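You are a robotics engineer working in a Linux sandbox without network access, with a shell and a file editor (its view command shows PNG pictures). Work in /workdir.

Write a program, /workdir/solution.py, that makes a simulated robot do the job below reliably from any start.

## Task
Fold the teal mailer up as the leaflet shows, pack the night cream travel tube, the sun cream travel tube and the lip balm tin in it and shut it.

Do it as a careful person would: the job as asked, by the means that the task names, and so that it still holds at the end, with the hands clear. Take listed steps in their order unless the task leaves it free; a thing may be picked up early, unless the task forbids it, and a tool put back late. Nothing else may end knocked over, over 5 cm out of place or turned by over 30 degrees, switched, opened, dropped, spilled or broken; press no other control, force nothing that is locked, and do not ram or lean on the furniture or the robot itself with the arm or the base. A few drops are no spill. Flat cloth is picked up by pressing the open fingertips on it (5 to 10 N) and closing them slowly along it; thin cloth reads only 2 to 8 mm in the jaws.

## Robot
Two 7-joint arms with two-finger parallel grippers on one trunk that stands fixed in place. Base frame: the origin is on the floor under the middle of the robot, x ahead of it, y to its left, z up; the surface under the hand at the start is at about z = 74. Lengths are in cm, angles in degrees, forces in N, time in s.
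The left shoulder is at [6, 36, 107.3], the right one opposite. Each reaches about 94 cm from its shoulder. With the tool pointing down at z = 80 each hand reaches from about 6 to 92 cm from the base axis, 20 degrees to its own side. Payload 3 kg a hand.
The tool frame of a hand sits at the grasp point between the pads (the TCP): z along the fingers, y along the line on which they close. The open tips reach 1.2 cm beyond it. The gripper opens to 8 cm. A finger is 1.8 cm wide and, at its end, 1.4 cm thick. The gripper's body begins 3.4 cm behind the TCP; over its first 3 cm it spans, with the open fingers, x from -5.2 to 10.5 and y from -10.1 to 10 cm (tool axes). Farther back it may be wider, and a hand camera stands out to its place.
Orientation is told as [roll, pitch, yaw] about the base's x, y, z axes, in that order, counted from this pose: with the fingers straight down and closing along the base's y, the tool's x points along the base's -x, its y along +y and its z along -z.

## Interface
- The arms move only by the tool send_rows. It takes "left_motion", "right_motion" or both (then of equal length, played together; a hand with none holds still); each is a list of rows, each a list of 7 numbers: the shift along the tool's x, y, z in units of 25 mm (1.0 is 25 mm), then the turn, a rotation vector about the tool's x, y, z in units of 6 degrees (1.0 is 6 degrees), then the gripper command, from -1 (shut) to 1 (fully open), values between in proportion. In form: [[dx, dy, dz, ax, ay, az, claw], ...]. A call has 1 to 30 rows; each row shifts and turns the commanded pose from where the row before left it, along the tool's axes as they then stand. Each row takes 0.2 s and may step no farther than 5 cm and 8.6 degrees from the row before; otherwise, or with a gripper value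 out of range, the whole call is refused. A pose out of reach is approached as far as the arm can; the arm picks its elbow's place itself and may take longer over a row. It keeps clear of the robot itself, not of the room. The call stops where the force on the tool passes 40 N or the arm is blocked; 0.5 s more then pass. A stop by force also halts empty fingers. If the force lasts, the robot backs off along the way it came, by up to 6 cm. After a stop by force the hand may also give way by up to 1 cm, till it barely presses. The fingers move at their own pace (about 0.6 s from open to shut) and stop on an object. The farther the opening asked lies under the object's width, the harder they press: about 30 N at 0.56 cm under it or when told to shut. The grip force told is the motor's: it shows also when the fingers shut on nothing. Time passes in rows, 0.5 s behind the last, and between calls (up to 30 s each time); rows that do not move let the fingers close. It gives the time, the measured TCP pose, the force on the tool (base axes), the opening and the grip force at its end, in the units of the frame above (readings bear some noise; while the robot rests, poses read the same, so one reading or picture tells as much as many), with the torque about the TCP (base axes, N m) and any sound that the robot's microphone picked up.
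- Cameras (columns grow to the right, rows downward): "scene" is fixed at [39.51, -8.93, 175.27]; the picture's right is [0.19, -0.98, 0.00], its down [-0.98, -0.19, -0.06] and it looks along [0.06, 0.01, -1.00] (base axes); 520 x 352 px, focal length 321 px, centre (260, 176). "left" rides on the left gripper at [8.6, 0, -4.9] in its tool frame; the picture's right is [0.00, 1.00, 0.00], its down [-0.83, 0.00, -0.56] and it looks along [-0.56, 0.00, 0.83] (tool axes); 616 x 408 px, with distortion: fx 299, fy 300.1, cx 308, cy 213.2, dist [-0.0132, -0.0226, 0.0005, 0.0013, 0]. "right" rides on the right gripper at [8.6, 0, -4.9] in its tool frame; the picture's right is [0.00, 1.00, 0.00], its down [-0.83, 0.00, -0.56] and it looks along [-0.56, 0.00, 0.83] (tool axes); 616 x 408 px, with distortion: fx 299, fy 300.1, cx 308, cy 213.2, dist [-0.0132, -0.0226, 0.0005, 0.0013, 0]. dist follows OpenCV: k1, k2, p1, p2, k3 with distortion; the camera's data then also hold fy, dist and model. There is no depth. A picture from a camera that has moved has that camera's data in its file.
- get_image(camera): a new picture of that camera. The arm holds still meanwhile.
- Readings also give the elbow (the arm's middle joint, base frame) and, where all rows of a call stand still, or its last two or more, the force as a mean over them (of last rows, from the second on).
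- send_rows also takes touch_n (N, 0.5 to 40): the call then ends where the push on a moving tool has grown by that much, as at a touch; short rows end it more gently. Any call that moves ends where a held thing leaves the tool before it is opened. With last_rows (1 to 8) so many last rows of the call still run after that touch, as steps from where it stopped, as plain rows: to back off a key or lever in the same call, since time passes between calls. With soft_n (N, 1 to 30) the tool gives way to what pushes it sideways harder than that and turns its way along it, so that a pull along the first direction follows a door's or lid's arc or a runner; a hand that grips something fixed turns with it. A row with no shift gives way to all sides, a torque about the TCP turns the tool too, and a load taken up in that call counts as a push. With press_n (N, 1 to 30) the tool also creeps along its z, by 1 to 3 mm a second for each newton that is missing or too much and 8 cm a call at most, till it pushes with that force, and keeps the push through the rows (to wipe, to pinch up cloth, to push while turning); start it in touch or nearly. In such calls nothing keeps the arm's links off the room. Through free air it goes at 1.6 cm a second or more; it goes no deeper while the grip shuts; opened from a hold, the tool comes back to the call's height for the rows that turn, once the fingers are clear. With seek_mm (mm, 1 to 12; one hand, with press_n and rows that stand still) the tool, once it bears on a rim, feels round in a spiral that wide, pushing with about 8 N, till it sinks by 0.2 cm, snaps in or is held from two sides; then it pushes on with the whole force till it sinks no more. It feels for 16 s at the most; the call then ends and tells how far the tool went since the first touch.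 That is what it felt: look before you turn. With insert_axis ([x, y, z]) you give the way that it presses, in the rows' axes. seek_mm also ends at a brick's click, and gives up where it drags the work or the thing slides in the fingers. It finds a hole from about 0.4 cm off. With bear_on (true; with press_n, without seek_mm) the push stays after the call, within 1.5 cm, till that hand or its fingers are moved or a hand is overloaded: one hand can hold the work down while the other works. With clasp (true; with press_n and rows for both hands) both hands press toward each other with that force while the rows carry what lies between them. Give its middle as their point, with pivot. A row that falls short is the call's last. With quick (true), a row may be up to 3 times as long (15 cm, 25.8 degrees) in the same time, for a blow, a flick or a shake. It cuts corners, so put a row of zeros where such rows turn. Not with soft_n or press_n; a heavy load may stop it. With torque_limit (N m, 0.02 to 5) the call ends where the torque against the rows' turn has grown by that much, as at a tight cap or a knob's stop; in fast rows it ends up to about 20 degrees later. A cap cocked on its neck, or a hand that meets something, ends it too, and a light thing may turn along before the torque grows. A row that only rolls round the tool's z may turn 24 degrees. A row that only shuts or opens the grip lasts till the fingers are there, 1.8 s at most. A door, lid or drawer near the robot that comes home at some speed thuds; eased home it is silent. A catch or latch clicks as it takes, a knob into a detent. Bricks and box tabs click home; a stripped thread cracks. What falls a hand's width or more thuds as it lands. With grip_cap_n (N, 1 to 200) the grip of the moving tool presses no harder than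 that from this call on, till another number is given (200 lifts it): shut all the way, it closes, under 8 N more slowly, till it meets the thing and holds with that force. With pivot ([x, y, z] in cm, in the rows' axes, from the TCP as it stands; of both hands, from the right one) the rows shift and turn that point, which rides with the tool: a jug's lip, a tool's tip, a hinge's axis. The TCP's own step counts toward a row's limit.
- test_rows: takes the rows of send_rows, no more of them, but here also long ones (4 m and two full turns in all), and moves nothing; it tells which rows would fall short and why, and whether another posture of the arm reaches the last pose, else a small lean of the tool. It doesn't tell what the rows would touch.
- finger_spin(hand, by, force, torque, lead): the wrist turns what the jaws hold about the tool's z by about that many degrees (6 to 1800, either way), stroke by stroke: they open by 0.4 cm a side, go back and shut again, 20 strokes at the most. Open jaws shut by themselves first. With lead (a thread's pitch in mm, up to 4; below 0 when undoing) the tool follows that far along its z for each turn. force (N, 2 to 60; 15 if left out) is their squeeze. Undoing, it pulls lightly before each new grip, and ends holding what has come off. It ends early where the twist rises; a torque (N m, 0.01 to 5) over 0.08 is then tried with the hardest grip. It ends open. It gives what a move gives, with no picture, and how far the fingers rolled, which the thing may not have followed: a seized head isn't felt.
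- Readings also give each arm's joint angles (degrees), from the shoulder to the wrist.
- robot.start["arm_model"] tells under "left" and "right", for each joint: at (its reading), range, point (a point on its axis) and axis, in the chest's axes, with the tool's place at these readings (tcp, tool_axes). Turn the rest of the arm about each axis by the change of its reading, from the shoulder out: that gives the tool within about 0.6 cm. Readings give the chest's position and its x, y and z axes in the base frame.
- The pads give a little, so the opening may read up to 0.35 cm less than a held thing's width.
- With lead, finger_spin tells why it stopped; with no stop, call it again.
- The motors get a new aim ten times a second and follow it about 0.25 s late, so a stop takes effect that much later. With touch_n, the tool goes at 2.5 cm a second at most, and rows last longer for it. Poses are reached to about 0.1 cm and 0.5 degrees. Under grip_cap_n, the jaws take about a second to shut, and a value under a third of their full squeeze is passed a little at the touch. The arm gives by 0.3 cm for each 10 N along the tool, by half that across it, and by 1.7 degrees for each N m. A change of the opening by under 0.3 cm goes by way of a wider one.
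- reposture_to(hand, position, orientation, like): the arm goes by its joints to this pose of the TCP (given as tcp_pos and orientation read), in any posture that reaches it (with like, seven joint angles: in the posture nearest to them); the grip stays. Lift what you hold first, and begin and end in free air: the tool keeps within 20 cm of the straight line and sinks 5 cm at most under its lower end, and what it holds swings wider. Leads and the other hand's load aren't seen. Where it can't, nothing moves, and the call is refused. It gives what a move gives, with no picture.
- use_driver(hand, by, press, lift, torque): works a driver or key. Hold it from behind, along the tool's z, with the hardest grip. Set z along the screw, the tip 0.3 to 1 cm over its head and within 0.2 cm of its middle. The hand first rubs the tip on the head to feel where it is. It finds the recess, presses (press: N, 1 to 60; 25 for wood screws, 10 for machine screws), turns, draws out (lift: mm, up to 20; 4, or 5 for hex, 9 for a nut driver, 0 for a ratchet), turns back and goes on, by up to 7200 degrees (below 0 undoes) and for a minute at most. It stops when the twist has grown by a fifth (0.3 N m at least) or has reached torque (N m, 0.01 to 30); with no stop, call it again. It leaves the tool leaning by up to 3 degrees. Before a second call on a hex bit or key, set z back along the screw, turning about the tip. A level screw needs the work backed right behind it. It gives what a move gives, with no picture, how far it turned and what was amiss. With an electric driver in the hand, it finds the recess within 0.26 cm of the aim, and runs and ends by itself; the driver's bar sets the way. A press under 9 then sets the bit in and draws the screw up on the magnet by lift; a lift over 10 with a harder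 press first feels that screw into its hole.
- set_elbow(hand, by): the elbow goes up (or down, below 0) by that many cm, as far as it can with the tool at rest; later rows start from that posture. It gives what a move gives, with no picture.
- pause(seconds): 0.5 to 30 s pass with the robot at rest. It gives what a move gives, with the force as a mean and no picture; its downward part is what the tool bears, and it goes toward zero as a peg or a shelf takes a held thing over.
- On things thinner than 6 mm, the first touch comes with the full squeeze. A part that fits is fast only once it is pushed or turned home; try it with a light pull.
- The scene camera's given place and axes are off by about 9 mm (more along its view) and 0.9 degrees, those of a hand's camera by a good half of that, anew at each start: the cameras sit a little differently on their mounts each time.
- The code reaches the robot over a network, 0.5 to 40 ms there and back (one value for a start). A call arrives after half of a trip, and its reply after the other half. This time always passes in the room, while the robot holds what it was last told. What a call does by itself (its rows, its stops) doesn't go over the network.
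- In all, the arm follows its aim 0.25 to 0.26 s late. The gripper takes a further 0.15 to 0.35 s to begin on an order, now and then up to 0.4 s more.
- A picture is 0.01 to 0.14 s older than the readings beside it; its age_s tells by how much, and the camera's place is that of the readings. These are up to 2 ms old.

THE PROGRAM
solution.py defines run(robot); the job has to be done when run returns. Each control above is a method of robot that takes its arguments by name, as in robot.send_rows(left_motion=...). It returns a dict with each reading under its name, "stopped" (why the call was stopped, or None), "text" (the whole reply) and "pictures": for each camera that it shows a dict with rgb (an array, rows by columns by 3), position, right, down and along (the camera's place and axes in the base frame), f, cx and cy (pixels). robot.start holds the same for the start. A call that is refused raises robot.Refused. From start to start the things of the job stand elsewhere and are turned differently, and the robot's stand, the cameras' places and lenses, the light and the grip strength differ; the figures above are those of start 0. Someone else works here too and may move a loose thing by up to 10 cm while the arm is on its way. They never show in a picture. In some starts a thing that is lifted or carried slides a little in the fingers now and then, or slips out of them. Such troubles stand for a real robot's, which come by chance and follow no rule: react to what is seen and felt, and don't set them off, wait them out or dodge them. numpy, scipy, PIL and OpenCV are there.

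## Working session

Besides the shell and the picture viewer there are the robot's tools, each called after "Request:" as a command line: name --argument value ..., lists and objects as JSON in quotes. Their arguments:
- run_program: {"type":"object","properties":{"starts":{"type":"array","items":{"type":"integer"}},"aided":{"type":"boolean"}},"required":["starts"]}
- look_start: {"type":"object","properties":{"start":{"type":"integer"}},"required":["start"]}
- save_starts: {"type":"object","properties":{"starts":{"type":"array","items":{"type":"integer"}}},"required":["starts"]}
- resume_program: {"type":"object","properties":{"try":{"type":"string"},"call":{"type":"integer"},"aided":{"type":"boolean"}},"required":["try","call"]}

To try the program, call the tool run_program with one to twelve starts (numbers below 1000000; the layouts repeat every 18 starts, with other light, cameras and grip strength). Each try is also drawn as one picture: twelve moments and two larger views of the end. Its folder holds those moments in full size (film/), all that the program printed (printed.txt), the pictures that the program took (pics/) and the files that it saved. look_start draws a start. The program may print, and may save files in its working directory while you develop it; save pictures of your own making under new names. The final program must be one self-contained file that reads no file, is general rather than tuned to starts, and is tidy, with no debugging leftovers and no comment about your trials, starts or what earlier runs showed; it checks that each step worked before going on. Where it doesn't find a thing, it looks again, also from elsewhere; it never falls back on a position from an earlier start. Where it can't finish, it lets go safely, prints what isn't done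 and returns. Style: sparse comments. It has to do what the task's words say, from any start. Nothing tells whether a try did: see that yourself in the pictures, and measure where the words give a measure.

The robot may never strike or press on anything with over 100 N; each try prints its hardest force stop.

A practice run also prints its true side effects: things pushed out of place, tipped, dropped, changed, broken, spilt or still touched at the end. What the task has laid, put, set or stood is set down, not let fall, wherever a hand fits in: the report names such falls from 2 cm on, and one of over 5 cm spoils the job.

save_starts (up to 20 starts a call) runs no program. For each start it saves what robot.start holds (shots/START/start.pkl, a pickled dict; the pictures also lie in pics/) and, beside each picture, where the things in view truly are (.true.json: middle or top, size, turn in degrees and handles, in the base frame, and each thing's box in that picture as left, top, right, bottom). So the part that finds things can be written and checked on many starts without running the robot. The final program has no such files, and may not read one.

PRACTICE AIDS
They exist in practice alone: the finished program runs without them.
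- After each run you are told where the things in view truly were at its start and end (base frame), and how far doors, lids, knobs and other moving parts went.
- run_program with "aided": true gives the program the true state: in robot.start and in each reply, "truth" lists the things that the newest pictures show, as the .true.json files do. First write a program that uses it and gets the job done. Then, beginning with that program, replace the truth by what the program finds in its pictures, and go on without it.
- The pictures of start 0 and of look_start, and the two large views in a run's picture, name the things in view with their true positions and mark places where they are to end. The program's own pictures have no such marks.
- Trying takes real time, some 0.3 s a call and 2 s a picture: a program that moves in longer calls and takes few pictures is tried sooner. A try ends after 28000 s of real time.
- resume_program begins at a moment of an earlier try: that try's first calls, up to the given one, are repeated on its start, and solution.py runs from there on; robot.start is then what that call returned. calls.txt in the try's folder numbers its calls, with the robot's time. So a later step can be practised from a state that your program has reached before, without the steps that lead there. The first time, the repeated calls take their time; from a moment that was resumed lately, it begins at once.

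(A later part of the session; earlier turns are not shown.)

```bash
cd /workdir; cat dev/base.py; cat dev/lib.py; cat dev/t.py; cat dev/l dev/m; ls runs
```

```text
import numpy as np, cv2, time
from scipy.spatial.transform import Rotation as Rot
np.set_printoptions(precision=2, suppress=True, linewidth=200)
R0 = np.diag([-1.0, 1.0, -1.0])
X, Y, Z = np.eye(3)
def rot(axis, deg):
    a = np.asarray(axis, float); return Rot.from_rotvec(a/np.linalg.norm(a)*np.radians(deg)).as_matrix()
def rpy2R(o): return Rot.from_euler('xyz', o, degrees=True).as_matrix() @ R0
def R2rpy(R): return Rot.from_matrix(R @ R0.T).as_euler('xyz', degrees=True)
def cs(a): return np.cos(np.radians(a)), np.sin(np.radians(a))
LOG = open('log.txt', 'w')
def log(*a): print(*a, file=LOG, flush=True)
SHORT = {'front wall':'F','back wall':'B','lid':'L','tuck flap':'T','left front ear':'lfe','right front ear':'rfe','left back ear':'lbe','right back ear':'rbe',
 'left outer wall':'lo','left wall top':'lt','left inner wall':'li','right outer wall':'ro','right wall top':'rt','right inner wall':'ri','left lid wing':'lw','right lid wing':'rw'}

class Bot:
    def __init__(s, robot):
        s.r = robot; s.last = robot.start; s.grip = {}; s.n = 0; s.M = None
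        for h in ('left', 'right'): s.grip[h] = s.last[h+'_gripper_width']
        s.truth(); s.cmd = {h: s.pose(h) for h in ('left', 'right')}
    def pose(s, h): return np.array(s.last[h+'_tcp_pos'], float), rpy2R(s.last[h+'_orientation'])
    def things(s):
        t = s.last.get('truth') or []
        if isinstance(t, dict): t = t.get('things', t)
        return {x['name']: x for x in t}
    def truth(s):
        t = s.things()
        if 'teal mailer' in t:
            m = t['teal mailer']; s.M = np.array([*m['centre'][:2], 74.0]), rot(Z, m['yaw']); s.m = m
    def W(s, p): return s.M[0] + s.M[1] @ np.array(p, float)
    def ori(s, yaw, tilt=0, taxis=Y):
        return s.M[1] @ rot(taxis, tilt) @ rot(Z, yaw) @ R0
    def st(s, tag=''):
        t = s.things(); out = f"[{s.n}] {tag} t={s.last['time_s']}"
        for h in getattr(s,'show',('left', 'right')):
            p = s.M[1].T @ (s.pose(h)[0]-s.M[0]); f = s.M[1].T @ np.array(s.last[h+'_ft_force'])
            out += f" {h[0]}:{p} f{np.round(f,1)} w{s.last[h+'_gripper_width']}"
        if 'teal mailer' in t: m = t['teal mailer']; out += f" M{m['centre']},{m['yaw']:.0f},{m['tilt']}"
        out += ' ' + ' '.join(f"{v}={t['teal mailer '+k]['now']:.{getattr(s,'dec',0)}f}" for k, v in SHORT.items() if 'teal mailer '+k in t and abs(t['teal mailer '+k]['now']) > 0.5)
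        if s.last.get('stopped'): out += ' STOP:' + str(s.last['stopped'])
        for l in s.last['text'].split('\n'):
            if not l.startswith(('left_', 'right_', 'time_s', 'chest')) and 'joints allow' not in l and not l.startswith(('stopped','taken','stops so')): out += ' | ' + l[:400]
        log(out)
    def send(s, **k):
        return s.call('send_rows', **k)
    def call(s, name, **k):
        s.last = {**s.last, **getattr(s.r, name)(**k)}; s.n += 1; return s.last
    def shot(s, cam, name=None):
        s.call('get_image', camera=cam)
    def mk(s, start, pts):
        out = []; pp, Rp = start
        for p, R, w in pts:
            out.append([float(x) for x in [*(Rp.T@(p-pp)/2.5), *(np.degrees(Rot.from_matrix(Rp.T@R).as_rotvec())/6), np.clip(w/4-1, -1, 1)]])
            pp, Rp = p, R
        return out
    def path(s, v=3.0, a=7.0, opts={}, **ways):
        cur = {h: (*s.cmd[h], s.grip[h]) for h in ways}; pts = {h: [] for h in ways}
        for i in range(len(next(iter(ways.values())))):
            nxt = {}
            for h in ways:
                w = ways[h][i]; nxt[h] = (np.array(w[0], float), w[1], w[2] if len(w) > 2 else cur[h][2])
            n = int(max(max(1, np.ceil(np.linalg.norm(nxt[h][0]-cur[h][0])/v), np.ceil(np.degrees(Rot.from_matrix(cur[h][1].T@nxt[h][1]).magnitude())/a)) for h in ways))
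            for h in ways:
                rv = Rot.from_matrix(cur[h][1].T@nxt[h][1]).as_rotvec()
                for j in range(1, n+1):
                    pts[h].append((cur[h][0]+(nxt[h][0]-cur[h][0])*j/n, cur[h][1]@Rot.from_rotvec(rv*j/n).as_matrix(), nxt[h][2]))
            cur = nxt
        N = len(next(iter(pts.values())))
        for i in range(0, N, 30):
            s.send(**{h+'_motion': s.mk(s.cmd[h], pts[h][i:i+30]) for h in ways}, **opts)
            for h in ways:
                s.cmd[h] = pts[h][i:i+30][-1][:2]
                if s.last['stopped'] or 'press_n' in opts or 'soft_n' in opts or 'out of reach' in s.last['text']: s.cmd[h] = s.pose(h)
            if s.last['stopped']: break
        for h in ways: s.grip[h] = cur[h][2]
        return s.last
    def go(s, h, p, R=None, w=None, v=3.0, **k):
        return s.path(v=v, opts=k, **{h: [(p, s.cmd[h][1] if R is None else R, s.grip[h] if w is None else w)]})
    def still(s, h, n=3, **k):
        s.send(**{h+'_motion': [[0, 0, 0, 0, 0, 0, float(np.clip(s.grip[h]/4-1, -1, 1))]]*n}, **k)
        if k: s.cmd[h] = s.pose(h)
LEAD = np.array([-0.88, 0, 1.23]); TIP = np.array([0, 0, 1.23])
def lean(out, deg=0, roll=0):
    out = np.array(out, float); out /= np.linalg.norm(out)
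    return rot(np.cross(Z, out), deg) @ np.column_stack([out, np.cross(-Z, out), -Z]) @ rot(X, roll)
def _at(s, p, R, pt=LEAD, w=None):
    Rw = s.M[1] @ R; q = s.W(p) - Rw @ np.array(pt, float)
    return (q, Rw) if w is None else (q, Rw, w)
def _loc(s, h, pt=LEAD):
    p, R = s.pose(h); return s.M[1].T @ (p + R @ np.array(pt, float) - s.M[0])
def _hold(s, h, p, R, w, n=14, pt=TIP, drop=0.0, up=10):
    p = np.array(p, float)
    s.path(**{h: [s.at(p+[0,0,up], R, pt, w), s.at(p+[0,0,0.4+drop], R, pt, w)]})
    s.still(h, 7, press_n=n, insert_axis=[float(x) for x in R.T @ -Z])
def _move(s, name, h, to):
    t = s.things()[name]; p = np.array([*t['centre'][:2], 75.6]); R = rot(Z, t['yaw']+90 if 'tube' in name else 0) @ R0
    s.path(**{h: [(p+[0,0,12], R, 7), (p, R, 7)]}); s.grip[h] = 0; s.still(h, 5)
    q = np.array([*to, 75.7]); s.path(**{h: [(p+[0,0,1.5], R), (q+[0,0,1.5], R), (q, R)]}); s.grip[h] = 7; s.still(h, 3); s.go(h, q+[0,0,15])
Bot.at = _at; Bot.loc = _loc; Bot.hold = _hold; Bot.move = _move

def _rel(s, h, d):
    s.go(h, s.cmd[h][0]+s.M[1]@np.array(d,float)); s.cmd[h]=s.pose(h)
Bot.rel = _rel
def edge_lift(b,h,out,edge,hinge,N,top,lat=0,step=8,ln=25):
    out=np.array(out,float); side=np.cross(Z,out)*lat
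    P=lambda u,z: out*u+side+Z*z
    b.path(**{h:[b.at(P(edge+.6,5),lean(out),w=0),b.at(P(edge+.6,.35),lean(out))]})
    b.still(h,7,press_n=3)
    b.go(h,b.cmd[h][0]+[0,0,.17])
    ax=lambda a: [float(x) for x in b.pose(h)[1].T@b.M[1]@-(out*cs(a)[0]+Z*cs(a)[1])]
    b.still(h,10,press_n=N,insert_axis=ax(0)); b.st('edge %s'%b.loc(h))
    a=0; L=edge-hinge
    while a<top:
        da=min(step,top-a,np.degrees(max(1.0,L*np.radians(a))/L)); p0=b.loc(h); n=int(np.clip(L*np.radians(da)/.3,3,12))
        D=lambda t: L*(out*cs(t)[0]+Z*cs(t)[1])
        b.path(opts=dict(press_n=N,insert_axis=ax(a+da/2)),**{h:[b.at(p0+D(t)-D(a),lean(out,min(ln,t))) for t in a+da*np.arange(1,n+1)/n]})
        a+=da
        if getattr(b,'verb',1) or b.last['stopped']: b.st('lift %.0f %s'%(a,b.loc(h)))
    b.go(h,b.cmd[h][0]+b.M[1]@(out*cs(a)[0]+Z*cs(a)[1])*1.5,v=.5); b.cmd[h]=b.pose(h); b.st('let go')
def arc(b,h,out,hinge,r,angs,leans,lat=0,v=1.5):
    out=np.array(out,float); side=np.cross(Z,out)*lat
    leans=np.broadcast_to(leans,len(angs)); r=np.broadcast_to(r,len(angs))
    b.path(v=v,**{h:[b.at(out*(hinge+q*cs(a)[0]+.15*cs(a)[1])+side+Z*(.15+q*cs(a)[1]-.15*cs(a)[0]),lean(out,l)) for a,l,q in zip(angs,leans,r)]})
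TRAIL=np.array([.88,0,1.23])
def run(robot):
    b = Bot(robot); b.show=['left']; b.dec=0; b.verb=0
    b.truth()
    b.hold('right',[0,17.5,.3],lean(-Y,30),8,14,pt=TRAIL)
    edge_lift(b,'left',Y,27,22.1,8,58,step=12)
    b.path(left=[b.at([-3,30,3],lean(Y,33))])
    b.rel('right',[0,0,12]); b.shot('scene'); b.truth()
    b.hold('right',[-14.6,-2.3,.3],lean(-X,33),3.5,14,pt=TRAIL,up=14)
    b.path(left=[b.at([-3,29,1.2],lean(Y,33),w=3),b.at([-3,26,1.2],lean(Y,33))]); b.st('under')
    for a0,a1 in((3,12),(12,25),(25,45),(45,90),(90,125),(125,135),(135,142),(142,148)):
        A=np.linspace(a0,a1,6); arc(b,'left',Y,5.65,np.interp(A,[3,25,45,90,125],[20.3,19.3,18.5,17,12]),A,np.interp(A,[3,20,90,140],[33,50,50,30]),lat=3,v=2); b.st('arc %d'%a1)
    A=np.linspace(148,60,12); arc(b,'left',Y,5.65,np.interp(A,[90,125],[17,12]),A,np.interp(A,[90,140],[50,30]),lat=3,v=3); b.st('back')
    b.rel('left',[0,8,3]); b.rel('right',[-3,0,10]); b.shot('scene'); b.st('done')
#!/bin/bash
d=$(ls -dt /workdir/runs/*/ | head -1); echo $d; cat $d/log.txt | cut -c1-${1:-330}
#!/usr/bin/env python3
import sys,glob,os,cv2,numpy as np
a=sys.argv[1:]
d=sorted(glob.glob('/workdir/runs/*/'),key=os.path.getmtime)[-1]
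if a and a[0].startswith('r='): d=sorted(glob.glob('/workdir/runs/'+a.pop(0)[2:]+'*/'))[-1]
fs=sorted(glob.glob(d+'pics/*.png'))
fs=[f for f in fs if not os.path.basename(f).startswith('000')]
if a and a[0].startswith('c='): c=a.pop(0)[2:]; fs=[f for f in fs if c in os.path.basename(f)]
if a and a[0].startswith('f='): d2=a.pop(0)[2:]; fs=sorted(glob.glob(d+d2))
if a: fs=eval('fs['+a[0]+']') if ':' in a[0] else [fs[int(i)] for i in a[0].split(',')]
ims=[]
for f in fs:
    im=cv2.imread(f)
    if 'scene' not in f and '/pics/' in f: im=im[::-1,::-1]
    im=cv2.resize(im,(616,408)); cv2.putText(im,os.path.basename(f)[:-4],(5,400),0,.6,(0,0,255),2); ims.append(im)
n=len(ims); c=1 if n==1 else 2 if n in(2,4) else 3 if n<=9 else 4
while len(ims)%c: ims.append(np.zeros_like(ims[0]))
o=np.vstack([np.hstack(ims[i:i+c]) for i in range(0,len(ims),c)])
W=int(a[1]) if len(a)>1 else 1400
if o.shape[1]>W: o=cv2.resize(o,None,fx=W/o.shape[1],fy=W/o.shape[1],interpolation=cv2.INTER_AREA)
cv2.imwrite('/workdir/pics/m.png',o)
002_start0
003_start1
004_start1
005_start1
006_start1
007_start12
008_start12
009_start12
010_start12
011_start12
012_start12
013_start12
014_start12
015_start15
016_start15
017_start15
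018_start15
019_start15
020_start15
021_start15
022_start15
023_start15
024_start15
```

View /workdir/start0/pics/000_scene.png

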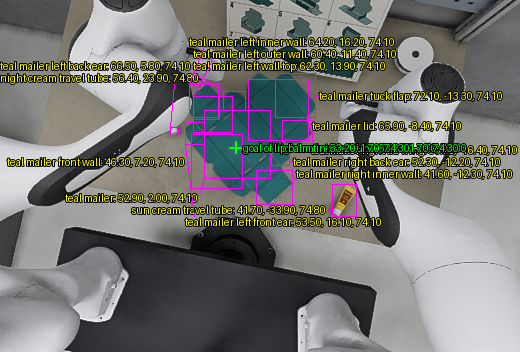

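View /workdir/pics/r022.png

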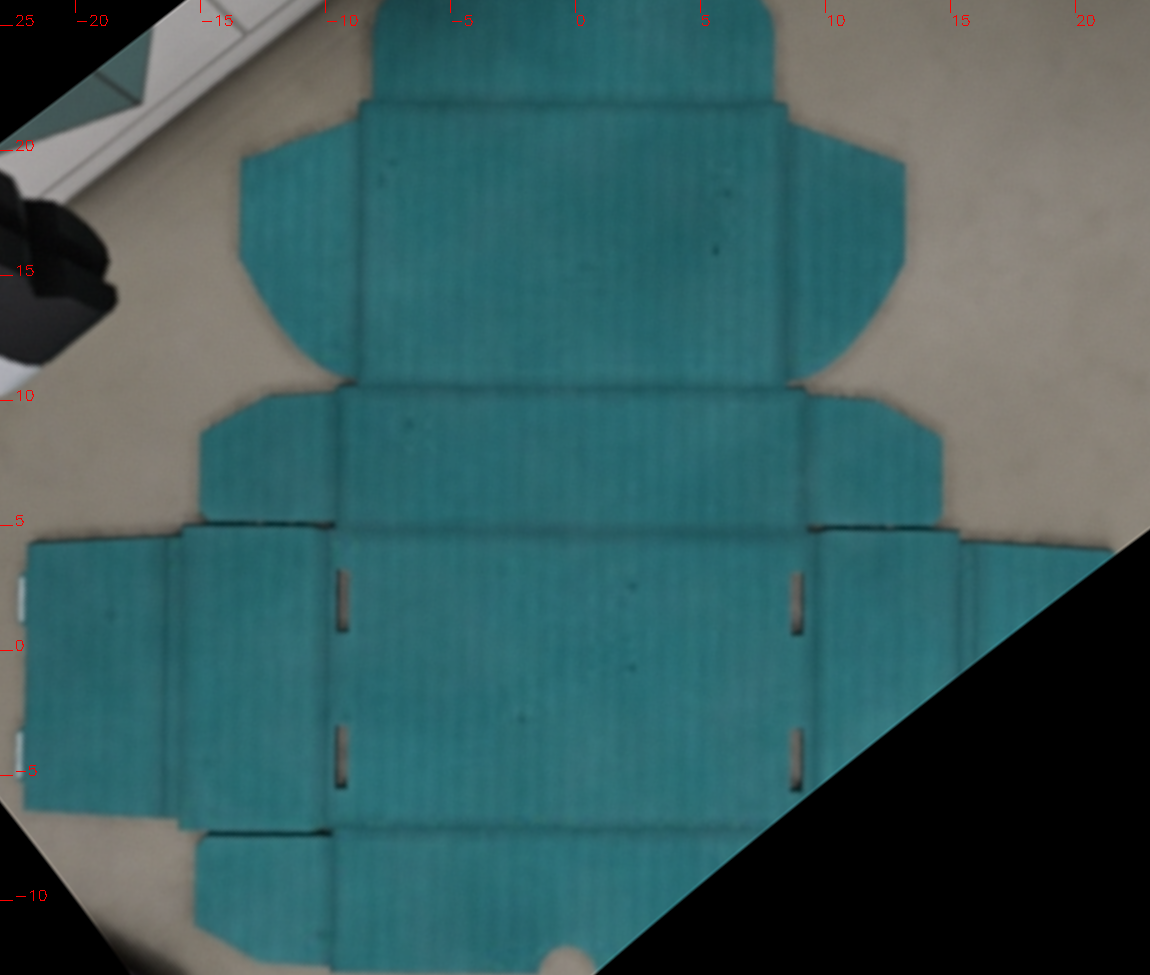

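```bash
cd /workdir
python3 - <<'E'
import cv2,numpy as np,pickle,json
ims=[]
for s in (1,9,5,6):
    im=cv2.imread(f'shots/{s}/pics/000_scene.png'); 
    st=pickle.load(open(f'shots/{s}/start.pkl','rb')); c=st['pictures']['scene']
    P=np.array(c['position']);A=np.array([c['right'],c['down'],c['along']])
    xs=np.arange(105,10,-.2); ys=np.arange(70,-70,-.2)
    G=np.stack(np.broadcast_arrays(xs[:,None],ys[None,:],74.),-1)
    q=(G-P)@A.T; u=c['f']*q[...,0]/q[...,2]+c['cx']; v=c['f']*q[...,1]/q[...,2]+c['cy']
    r=cv2.remap(c['rgb'][...,::-1].copy(),u.astype('f4'),v.astype('f4'),1)
    for x in range(20,101,10): cv2.line(r,(0,int((105-x)*5)),(8,int((105-x)*5)),(0,0,255)); cv2.putText(r,str(x),(10,int((105-x)*5)+4),0,.4,(0,0,255)); cv2.circle(r,(350,int((105-x)*5)),2,(0,0,255),-1)
    for y in range(-60,61,20): cv2.putText(r,str(y),(int((70-y)*5)-8,470),0,.4,(0,0,255))
    ims.append(r)
cv2.imwrite('pics/m.png',np.vstack([np.hstack(ims[:2]),np.hstack(ims[2:])]))
print([ (t['name'],t.get('centre')) for t in json.load(open('shots/9/pics/000_scene.true.json'))['things'] if not t['name'].startswith('teal mailer ')])
print(st.keys())
E
```

```text
[('teal mailer', [53.3, 2.2, 74.1]), ('night cream travel tube', [66.6, 26.1, 74.8]), ('sun cream travel tube', [61.2, -31.1, 74.8]), ('lip balm tin', [64.9, -21.7, 74.9])]
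dict_keys(['stopped', 'text', 'time_s', 'left_tcp_pos', 'left_orientation', 'left_ft_force', 'left_ft_torque', 'left_gripper_width', 'left_gripper_force', 'left_joint angles', 'left_elbow', 'right_tcp_pos', 'right_orientation', 'right_ft_force', 'right_ft_torque', 'right_gripper_width', 'right_gripper_force', 'right_joint angles', 'right_elbow', 'chest position', 'chest axes', 'pictures', 'arm_model'])
```

View /workdir/pics/m.png

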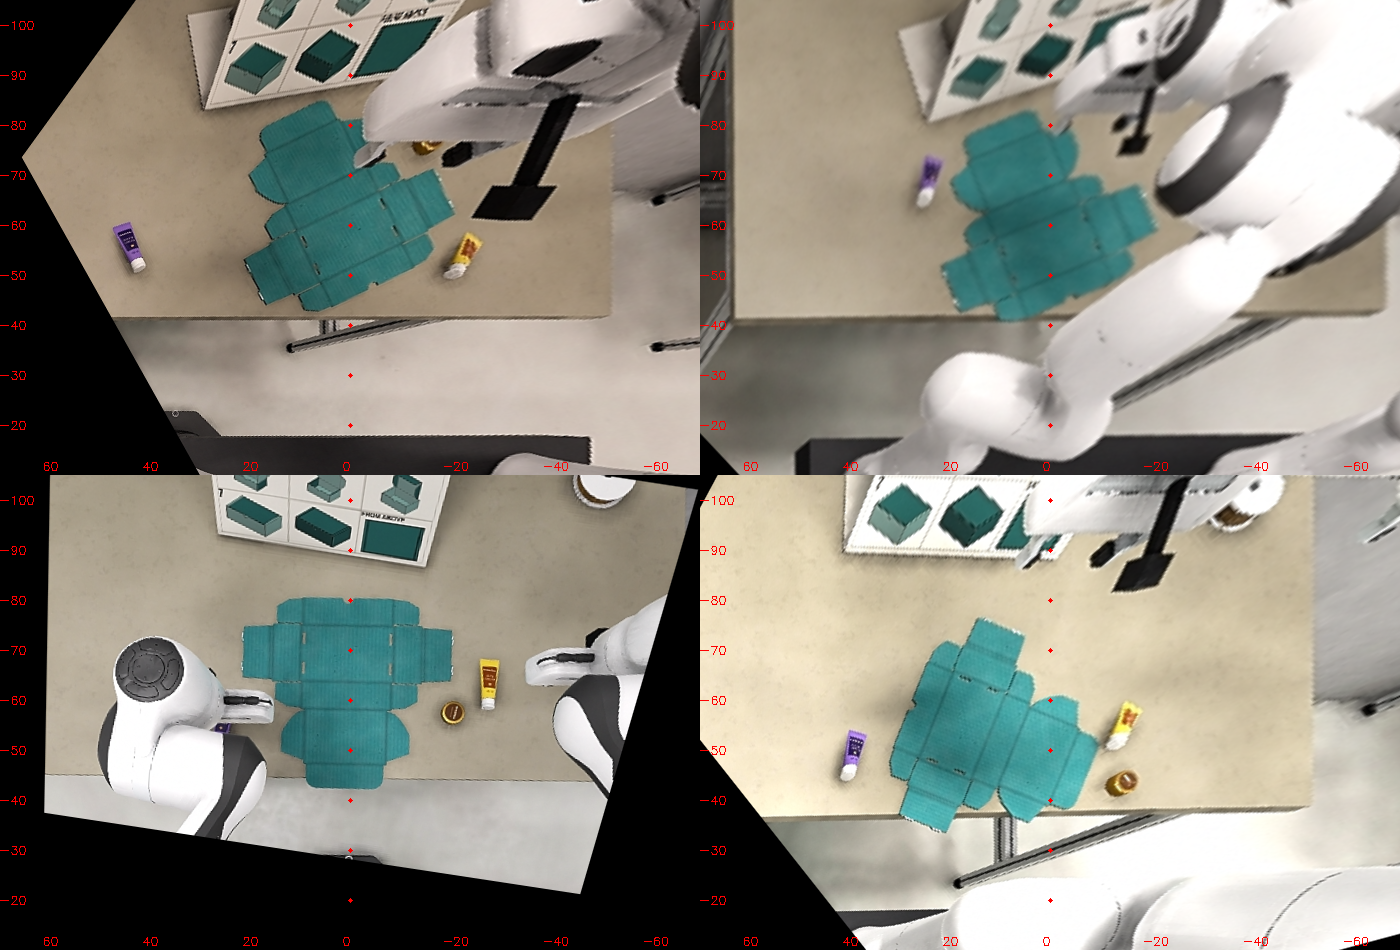

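```bash
cd /workdir; mkdir -p src; cat > src/10_core.py <<'E'
"""Folds the mailer, packs the three items into it and shuts it. Lengths in cm, angles in degrees."""
import cv2
import numpy as np
from scipy.optimize import least_squares
from scipy.spatial.transform import Rotation

X, Y, Z = np.eye(3)
DOWN = np.diag([-1.0, 1.0, -1.0])
SIDE = {'left': 1, 'right': -1}
OTHER = {'left': 'right', 'right': 'left'}

# Points of the finger ends in the tool frame; the camera is on the side of TRAIL.
TIP = np.array([0, 0, 1.23])
LEAD = np.array([-0.88, 0, 1.23])
TRAIL = np.array([0.88, 0, 1.23])


class Trouble(Exception):
    pass


def vec(*a):
    return np.array(a, float)


def norm(a):
    return float(np.linalg.norm(a))


def unit(a):
    return np.asarray(a, float) / norm(a)


def cos(a):
    return np.cos(np.radians(a))


def sin(a):
    return np.sin(np.radians(a))


def wrap(a):
    return (a + 180) % 360 - 180


def heading(d):
    return float(np.degrees(np.arctan2(d[1], d[0])))


def level(a):
    return vec(cos(a), sin(a), 0)


def rot(axis, deg):
    return Rotation.from_rotvec(unit(axis) * np.radians(deg)).as_matrix()


def rotvec(R):
    return np.degrees(Rotation.from_matrix(R).as_rotvec())


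def from_rotvec(v):
    return Rotation.from_rotvec(np.radians(v)).as_matrix()


def lean(out, deg=0, roll=0):
    """Tool axes: camera towards out, wrist leaning that way by deg and sideways by roll."""
    out = unit(out)
    return rot(np.cross(Z, out), deg) @ np.column_stack([out, np.cross(out, Z), -Z]) @ rot(X, roll)


def split(R, hand):
    """A tool orientation as its yaw, within the range of that wrist, and its tilt."""
    axis = np.cross(Z, -R[:, 2])
    tilt = np.zeros(3) if norm(axis) < 1e-9 else unit(axis) * np.degrees(np.arctan2(norm(axis), -R[2, 2]))
    middle = -76 * SIDE[hand]
    return np.r_[middle + wrap(heading(-from_rotvec(-tilt) @ R[:, 0]) - middle), tilt]


def join(q):
    return from_rotvec(q[1:]) @ rot(Z, q[0]) @ DOWN


class Frame:
    """A level frame."""

    def __init__(self, origin, yaw):
        self.origin, self.yaw, self.R = np.array(origin, float), float(yaw), rot(Z, yaw)

    def world(self, p):
        return self.origin + np.asarray(p, float) @ self.R.T

    def local(self, p):
        return (np.asarray(p, float) - self.origin) @ self.R

    def put(self, p, R, width=None, point=TIP):
        """The tool pose that brings a point of the tool to p."""
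        R = self.R @ R
        return self.world(p) - R @ point, R, width

    def turned(self, about, deg):
        return Frame(about + rot(Z, deg) @ (self.origin - about), self.yaw + deg)


class Hands:
    def __init__(self, robot):
        self.robot, self.read = robot, dict(robot.start)
        self.aim = {h: self.pose(h) for h in SIDE}
        self.grip = {h: self.width(h) for h in SIDE}

    def pose(self, h):
        R = Rotation.from_euler('xyz', self.read[h + '_orientation'], degrees=True).as_matrix()
        return vec(*self.read[h + '_tcp_pos']), R @ DOWN

    def point(self, h, point=TIP):
        p, R = self.pose(h)
        return p + R @ point

    def force(self, h):
        return vec(*self.read[h + '_ft_force'])

    def width(self, h):
        return self.read[h + '_gripper_width']

    def call(self, name, **args):
        reply = getattr(self.robot, name)(**args)
        self.read.update(reply)
        return reply

    def plan(self, ways, step, turn):
        """Cuts the ways between poses into steps of one row each."""
        now = {h: (self.aim[h][0], split(self.aim[h][1], h), self.grip[h]) for h in ways}
        steps = {h: [] for h in ways}
        for goals in zip(*ways.values()):
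            new = {h: (np.array(p, float), split(R, h), now[h][2] if w is None else w) for h, (p, R, w) in zip(ways, goals)}
            n = max(max(norm(new[h][0] - now[h][0]) / step, norm(new[h][1] - now[h][1]) / turn) for h in ways)
            n = max(1, int(np.ceil(n - 1e-6)))
            for h in ways:
                (p0, q0, _), (p1, q1, w) = now[h], new[h]
                steps[h] += [(p0 + (p1 - p0) * t, join(q0 + (q1 - q0) * t), w) for t in np.arange(1, n + 1) / n]
            now = new
        return steps

    def rows(self, h, steps):
        rows, (p0, R0) = [], self.aim[h]
        for p, R, w in steps:
            rows.append([*map(float, R0.T @ (p - p0) / 2.5), *map(float, rotvec(R0.T @ R) / 6), float(np.clip(w / 4 - 1, -1, 1))])
            p0, R0 = p, R
        return rows

    def move(self, ways, step=3.0, turn=7.0, **options):
        """Plays poses (position, axes, opening) with one hand or both; False if the robot stopped."""
        steps = self.plan(ways, step, turn)
        for i in range(0, len(next(iter(steps.values()))), 30):
            part = {h: steps[h][i:i + 30] for h in ways}
            reply = self.call('send_rows', **{h + '_motion': self.rows(h, part[h]) for h in ways}, **options)
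            for h in ways:
                self.aim[h], self.grip[h] = part[h][-1][:2], part[h][-1][2]
                if reply['stopped'] or 'press_n' in options or norm(self.pose(h)[0] - self.aim[h][0]) > 1.5:
                    self.aim[h] = self.pose(h)
            if reply['stopped']:
                return False
        return True

    def go(self, h, *poses, **options):
        return self.move({h: poses}, **options)

    def stay(self, hands, rows, width=None, **options):
        hands = [hands] if isinstance(hands, str) else hands
        return self.move({h: [(*self.aim[h], width)] * rows for h in hands}, **options)

    def press(self, h, force, rows=7):
        """Presses straight down; the push stays until the hand is moved."""
        return self.stay(h, rows, press_n=force, insert_axis=[*map(float, -self.aim[h][1][2])])

    def away(self, shifts, **options):
        """Moves hands off what they touch."""
        done = self.move({h: [(self.aim[h][0] + d, self.aim[h][1], None)] for h, d in shifts.items()}, **options)
        for h in shifts:
            self.aim[h] = self.pose(h)
        return done
E
cat > dev/aid.py <<'E'
# ---- development aids
np.set_printoptions(precision=2, suppress=True, linewidth=200)
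LOG = open('log.txt', 'w')
def log(*a): print(*a, file=LOG, flush=True)
SHORT = {'front wall':'F','back wall':'B','lid':'L','tuck flap':'T','left front ear':'lfe','right front ear':'rfe','left back ear':'lbe','right back ear':'rbe',
 'left outer wall':'lo','left wall top':'lt','left inner wall':'li','right outer wall':'ro','right wall top':'rt','right inner wall':'ri','left lid wing':'lw','right lid wing':'rw'}
def things(H):
    t = H.read.get('truth') or []
    if isinstance(t, dict): t = t.get('things', t)
    return {x['name']: x for x in t}
def true_box(H):
    m = things(H)['teal mailer']; return Frame([*m['centre'][:2], 74.0], m['yaw'])
def st(H, tag='', M=None, show=('left', 'right'), pt=TIP):
    t = things(H); out = f"[{getattr(H,'n',0)}] {tag}"
    M = M or Frame([0, 0, 74], 0)
    for h in show:
        out += f" {h[0]}:{np.round(M.local(H.point(h, pt)),1)} f{np.round(H.force(h)@M.R,1)} w{H.width(h):.1f}"
    if 'teal mailer' in t: m = t['teal mailer']; out += f" M{m['centre']},{m['yaw']:.1f},{m['tilt']:.0f}"
    out += ' ' + ' '.join(f"{v}={t['teal mailer '+k]['now']:.0f}" for k, v in SHORT.items() if 'teal mailer '+k in t and abs(t['teal mailer '+k]['now']) > 1.5)
    log(out)
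_call = Hands.call
def call(self, name, **args):
    r = _call(self, name, **args); self.n = getattr(self, 'n', 0) + 1
    ex = [l[:300] for l in r['text'].split('\n') if name != 'get_image' and not l.startswith(('left_', 'right_', 'time_s', 'chest', 'taken', 'stops so')) and 'joints allow' not in l and l.strip()]
    if ex: log(f'  ({self.n})', ' | '.join(ex))
    return r
Hands.call = call
E
cat > dev/b <<'E'
#!/bin/bash
cd /workdir; cat src/*.py dev/aid.py ${1:-dev/t.py} > solution.py; python3 -m py_compile solution.py
E
chmod +x dev/b
cat > dev/t.py <<'E'
def carry(H, name, h, to):
    t = things(H)[name]; p = vec(*t['centre'][:2], 75.6)
    y = wrap(2*(t['yaw']+90+90*SIDE[h]))/2-90*SIDE[h] if 'tube' in name else -90*SIDE[h]
    R = rot(Z, y) @ DOWN
    H.go(h, (p+[0,0,14], R, 7), (p, R, 7)); H.stay(h, 5, 0)
    q = vec(*to, 75.7); H.go(h, (p+[0,0,1.5], R, 0), (q+[0,0,1.5], R, 0), (q, R, 0)); H.stay(h, 3, 7); H.away({h: 15*Z})
def drag(H, M, goal, N=8):
    c = M.world([0,1,0]); c1 = goal.world([0,1,0]); d = wrap(goal.yaw-M.yaw)
    def at(t, z): return {h: Frame(c+(c1-c)*t, d*(t-.5)).put([0, 9*s, z], lean([0,s,0]), 0) for h, s in SIDE.items()}
    H.move({h: [at(0,10)[h], at(0,.7)[h]] for h in SIDE})
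    H.stay(list(SIDE), 8, press_n=N); st(H,'pressed')
    z = {h: H.point(h)[2]-74 for h in SIDE}
    n = int(np.ceil((norm(c1-c)+9*abs(np.radians(d)))/1.0))
    H.move({h: [at(t, z[h])[h] for t in np.arange(1,n+1)/n] for h in SIDE}, press_n=N); st(H,'dragged')
    H.away({h: 6*Z for h in SIDE}); st(H,'up')
def run(robot):
    H = Hands(robot)
    H.move({h: [(vec(55,45*s,100), lean([0,s,0]), 7)] for h,s in SIDE.items()}); H.call('get_image', camera='scene')
    carry(H,'sun cream travel tube','right',(55,-42)); carry(H,'lip balm tin','right',(70,-40))
    for i in range(3):
        M = true_box(H); goal = Frame([46.5,0,74],-90); log('from', M.origin, M.yaw)
        drag(H, M, goal)
E
dev/b
```

```text
(no output)
```

Request:
run_program --starts '[1]' --aided true

```text
start 1: the program ran to its end; ended at 49 s after 24 calls; force stops 0; side effects: none; picture: runs/025_start1/film.png
truly, at the start (base frame, cm): teal mailer middle [56.3, -0.6, 74.1], turned -65.0 degrees; night cream travel tube middle [54.1, 43.3, 74.8], turned -71.0 degrees; teal mailer inside top [56.7, -0.5, 74.3], turned -65.0 degrees; sun cream travel tube middle [52.2, -22.8, 74.8], turned -128.0 degrees; lip balm tin middle [74.7, -15.5, 74.9], turned -20.0 degrees; teal mailer right inner wall middle [64.1, -17.1, 74.1], turned to 0.0 degrees (shut 90.0, open 0.0); teal mailer right front ear middle [53.8, -14.6, 74.1], turned to -0.0 degrees (shut 90.0, open 0.0); teal mailer left inner wall middle [48.5, 15.8, 74.1], turned to 0.0 degrees (shut 90.0, open 0.0); teal mailer right wall top middle [62.8, -14.4, 74.1], turned to 0.0 degrees (shut 90.0, open 0.0); teal mailer right outer wall middle [61.5, -11.6, 74.1], turned to -0.0 degrees (shut 90.0, open 0.0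); teal mailer left wall top middle [49.8, 13.1, 74.1], turned to 0.0 degrees (shut 90.0, open 0.0); teal mailer left outer wall middle [51.1, 10.3, 74.1], turned to -0.0 degrees (shut 90.0, open 0.0); teal mailer left back ear middle [58.9, 13.3, 74.1], turned to 0.0 degrees (shut 90.0, open 0.0); teal mailer right back ear middle [68.7, -7.4, 74.1], turned to 0.0 degrees (shut 90.0, open 0.0); teal mailer left front ear middle [43.9, 6.2, 74.1], turned to -0.0 degrees (shut 90.0, open 0.0); teal mailer front wall middle [48.8, -4.2, 74.1], turned to 0.0 degrees (shut 90.0, open 0.0)
truly, at the end (base frame, cm): teal mailer middle [47.5, -0.1, 74.1], turned -85.0 degrees; night cream travel tube middle [54.1, 43.3, 74.8], turned -71.0 degrees; teal mailer inside top [47.9, -0.1, 74.3], turned -85.0 degrees; sun cream travel tube middle [54.9, -41.9, 74.8], turned -129.0 degrees; lip balm tin middle [70.0, -40.0, 74.9], turned -20.0 degrees; teal mailer right outer wall middle [48.4, -12.2, 74.2], turned to 0.0 degrees (shut 90.0, open 0.0); teal mailer left outer wall middle [46.5, 12.0, 74.2], turned to 0.0 degrees (shut 90.0, open 0.0); teal mailer left wall top middle [46.3, 15.0, 74.2], turned to 0.1 degrees (shut 90.0, open 0.0); teal mailer right wall top middle [48.7, -15.2, 74.2], turned to 0.1 degrees (shut 90.0, open 0.0); teal mailer right front ear middle [40.2, -12.2, 74.2], turned to 0.1 degrees (shut 90.0, open 0.0); teal mailer left back ear middle [54.8, 12.0, 74.2], turned to 0.1 degrees (shut 90.0, open 0.0); teal mailer left inner wall middle [46.0, 18.0, 74.2], turned to 0.0 degrees (shut 90.0, open 0.0); teal mailer right inner wall middle [48.9, -18.3, 74.2], turned to 0.0 degrees (shut 90.0, open 0.0); teal mailer left front ear middle [38.3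, 10.7, 74.2], turned to 0.0 degrees (shut 90.0, open 0.0); teal mailer right back ear middle [56.6, -10.9, 74.2], turned to 0.1 degrees (shut 90.0, open 0.0); teal mailer front wall middle [39.1, -0.8, 74.2], turned to 0.1 degrees (shut 90.0, open 0.0)
truly, parts that move: teal mailer right inner wall turns from 90 (shut) to 0 (open) degrees: 0 at the start, 0 to 0 on the way, 0 at the end; teal mailer right front ear turns from 90 (shut) to 0 (open) degrees: -0 at the start, -0 to 0.1 on the way, 0.1 at the end; teal mailer left inner wall turns from 90 (shut) to 0 (open) degrees: 0 at the start, 0 to 0 on the way, 0 at the end; teal mailer right wall top turns from 90 (shut) to 0 (open) degrees: 0 at the start, 0 to 0.1 on the way, 0.1 at the end; teal mailer right outer wall turns from 90 (shut) to 0 (open) degrees: -0 at the start, -0 to 0.1 on the way, 0 at the end; teal mailer left wall top turns from 90 (shut) to 0 (open) degrees: 0 at the start, 0 to 0.1 on the way, 0.1 at the end; teal mailer left outer wall turns from 90 (shut) to 0 (open) degrees: -0 at the start, -0 to -0 on the way, 0 at the end; teal mailer left back ear turns from 90 (shut) to 0 (open) degrees: 0 at the start, 0 to 0.1 on the way, 0.1 at the end
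```

```bash
cd /workdir; dev/l
```

```text
/workdir/runs/025_start1/
from [56.3 -0.6 74. ] -65.0
[14] pressed l:[55.5  8.6  0.3] f[-1.7  0.5  8.2] w0.0 r:[59.1 -9.   0.3] f[-3.2 -2.2  8.4] w0.0 M[56.3, -0.6, 74.1],-65.0,0 
[15] dragged l:[49.5  8.9  0.3] f[2.4 3.  8.1] w0.0 r:[45.7 -8.8  0.3] f[ 2.9 -1.6  7.7] w0.0 M[50.0, -0.6, 74.1],-78.0,0 
[16] up l:[49.5  9.   5.9] f[ 0.  -0.2 -0.1] w0.0 r:[45.6 -9.   6. ] f[-0.4  0.3 -0.2] w0.0 M[50.0, -0.6, 74.2],-78.0,0 
from [50.  -0.6 74. ] -78.0
[18] pressed l:[49.9  8.4  0.3] f[-3.   4.   9.4] w0.0 r:[51.9 -9.   0.3] f[-2.1 -1.8  7.9] w0.0 M[50.0, -0.6, 74.1],-78.0,0 
[19] dragged l:[48.6  8.9  0.3] f[1.9 0.8 6.8] w0.0 r:[46.8 -8.9  0.3] f[ 2.8 -4.2 11. ] w0.0 M[48.1, -0.1, 74.1],-84.0,0 
[20] up l:[48.5  8.9  6. ] f[-0.9 -0.1 -0.5] w0.0 r:[46.6 -9.   5.8] f[ 1.  -0.8  0.9] w0.0 M[48.0, -0.1, 74.2],-84.0,0 
from [48.  -0.1 74. ] -84.0
[22] pressed l:[48.4  9.1  0.3] f[-2.8  2.5 10. ] w0.0 r:[49.5 -8.9  0.3] f[-1.4 -1.4  8.1] w0.0 M[48.1, -0.1, 74.1],-84.0,0 
[23] dragged l:[48.   9.   0.3] f[0.8 0.9 8.3] w0.0 r:[47.2 -9.   0.3] f[ 3.7 -2.7  7.9] w0.0 M[47.5, -0.1, 74.1],-85.0,0 
[24] up l:[47.8  9.   6.1] f[ 0.3 -0.1 -0.3] w0.0 r:[46.9 -9.   5.9] f[ 0.4 -0.3 -0.9] w0.0 M[47.5, -0.1, 74.1],-85.0,0 
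```

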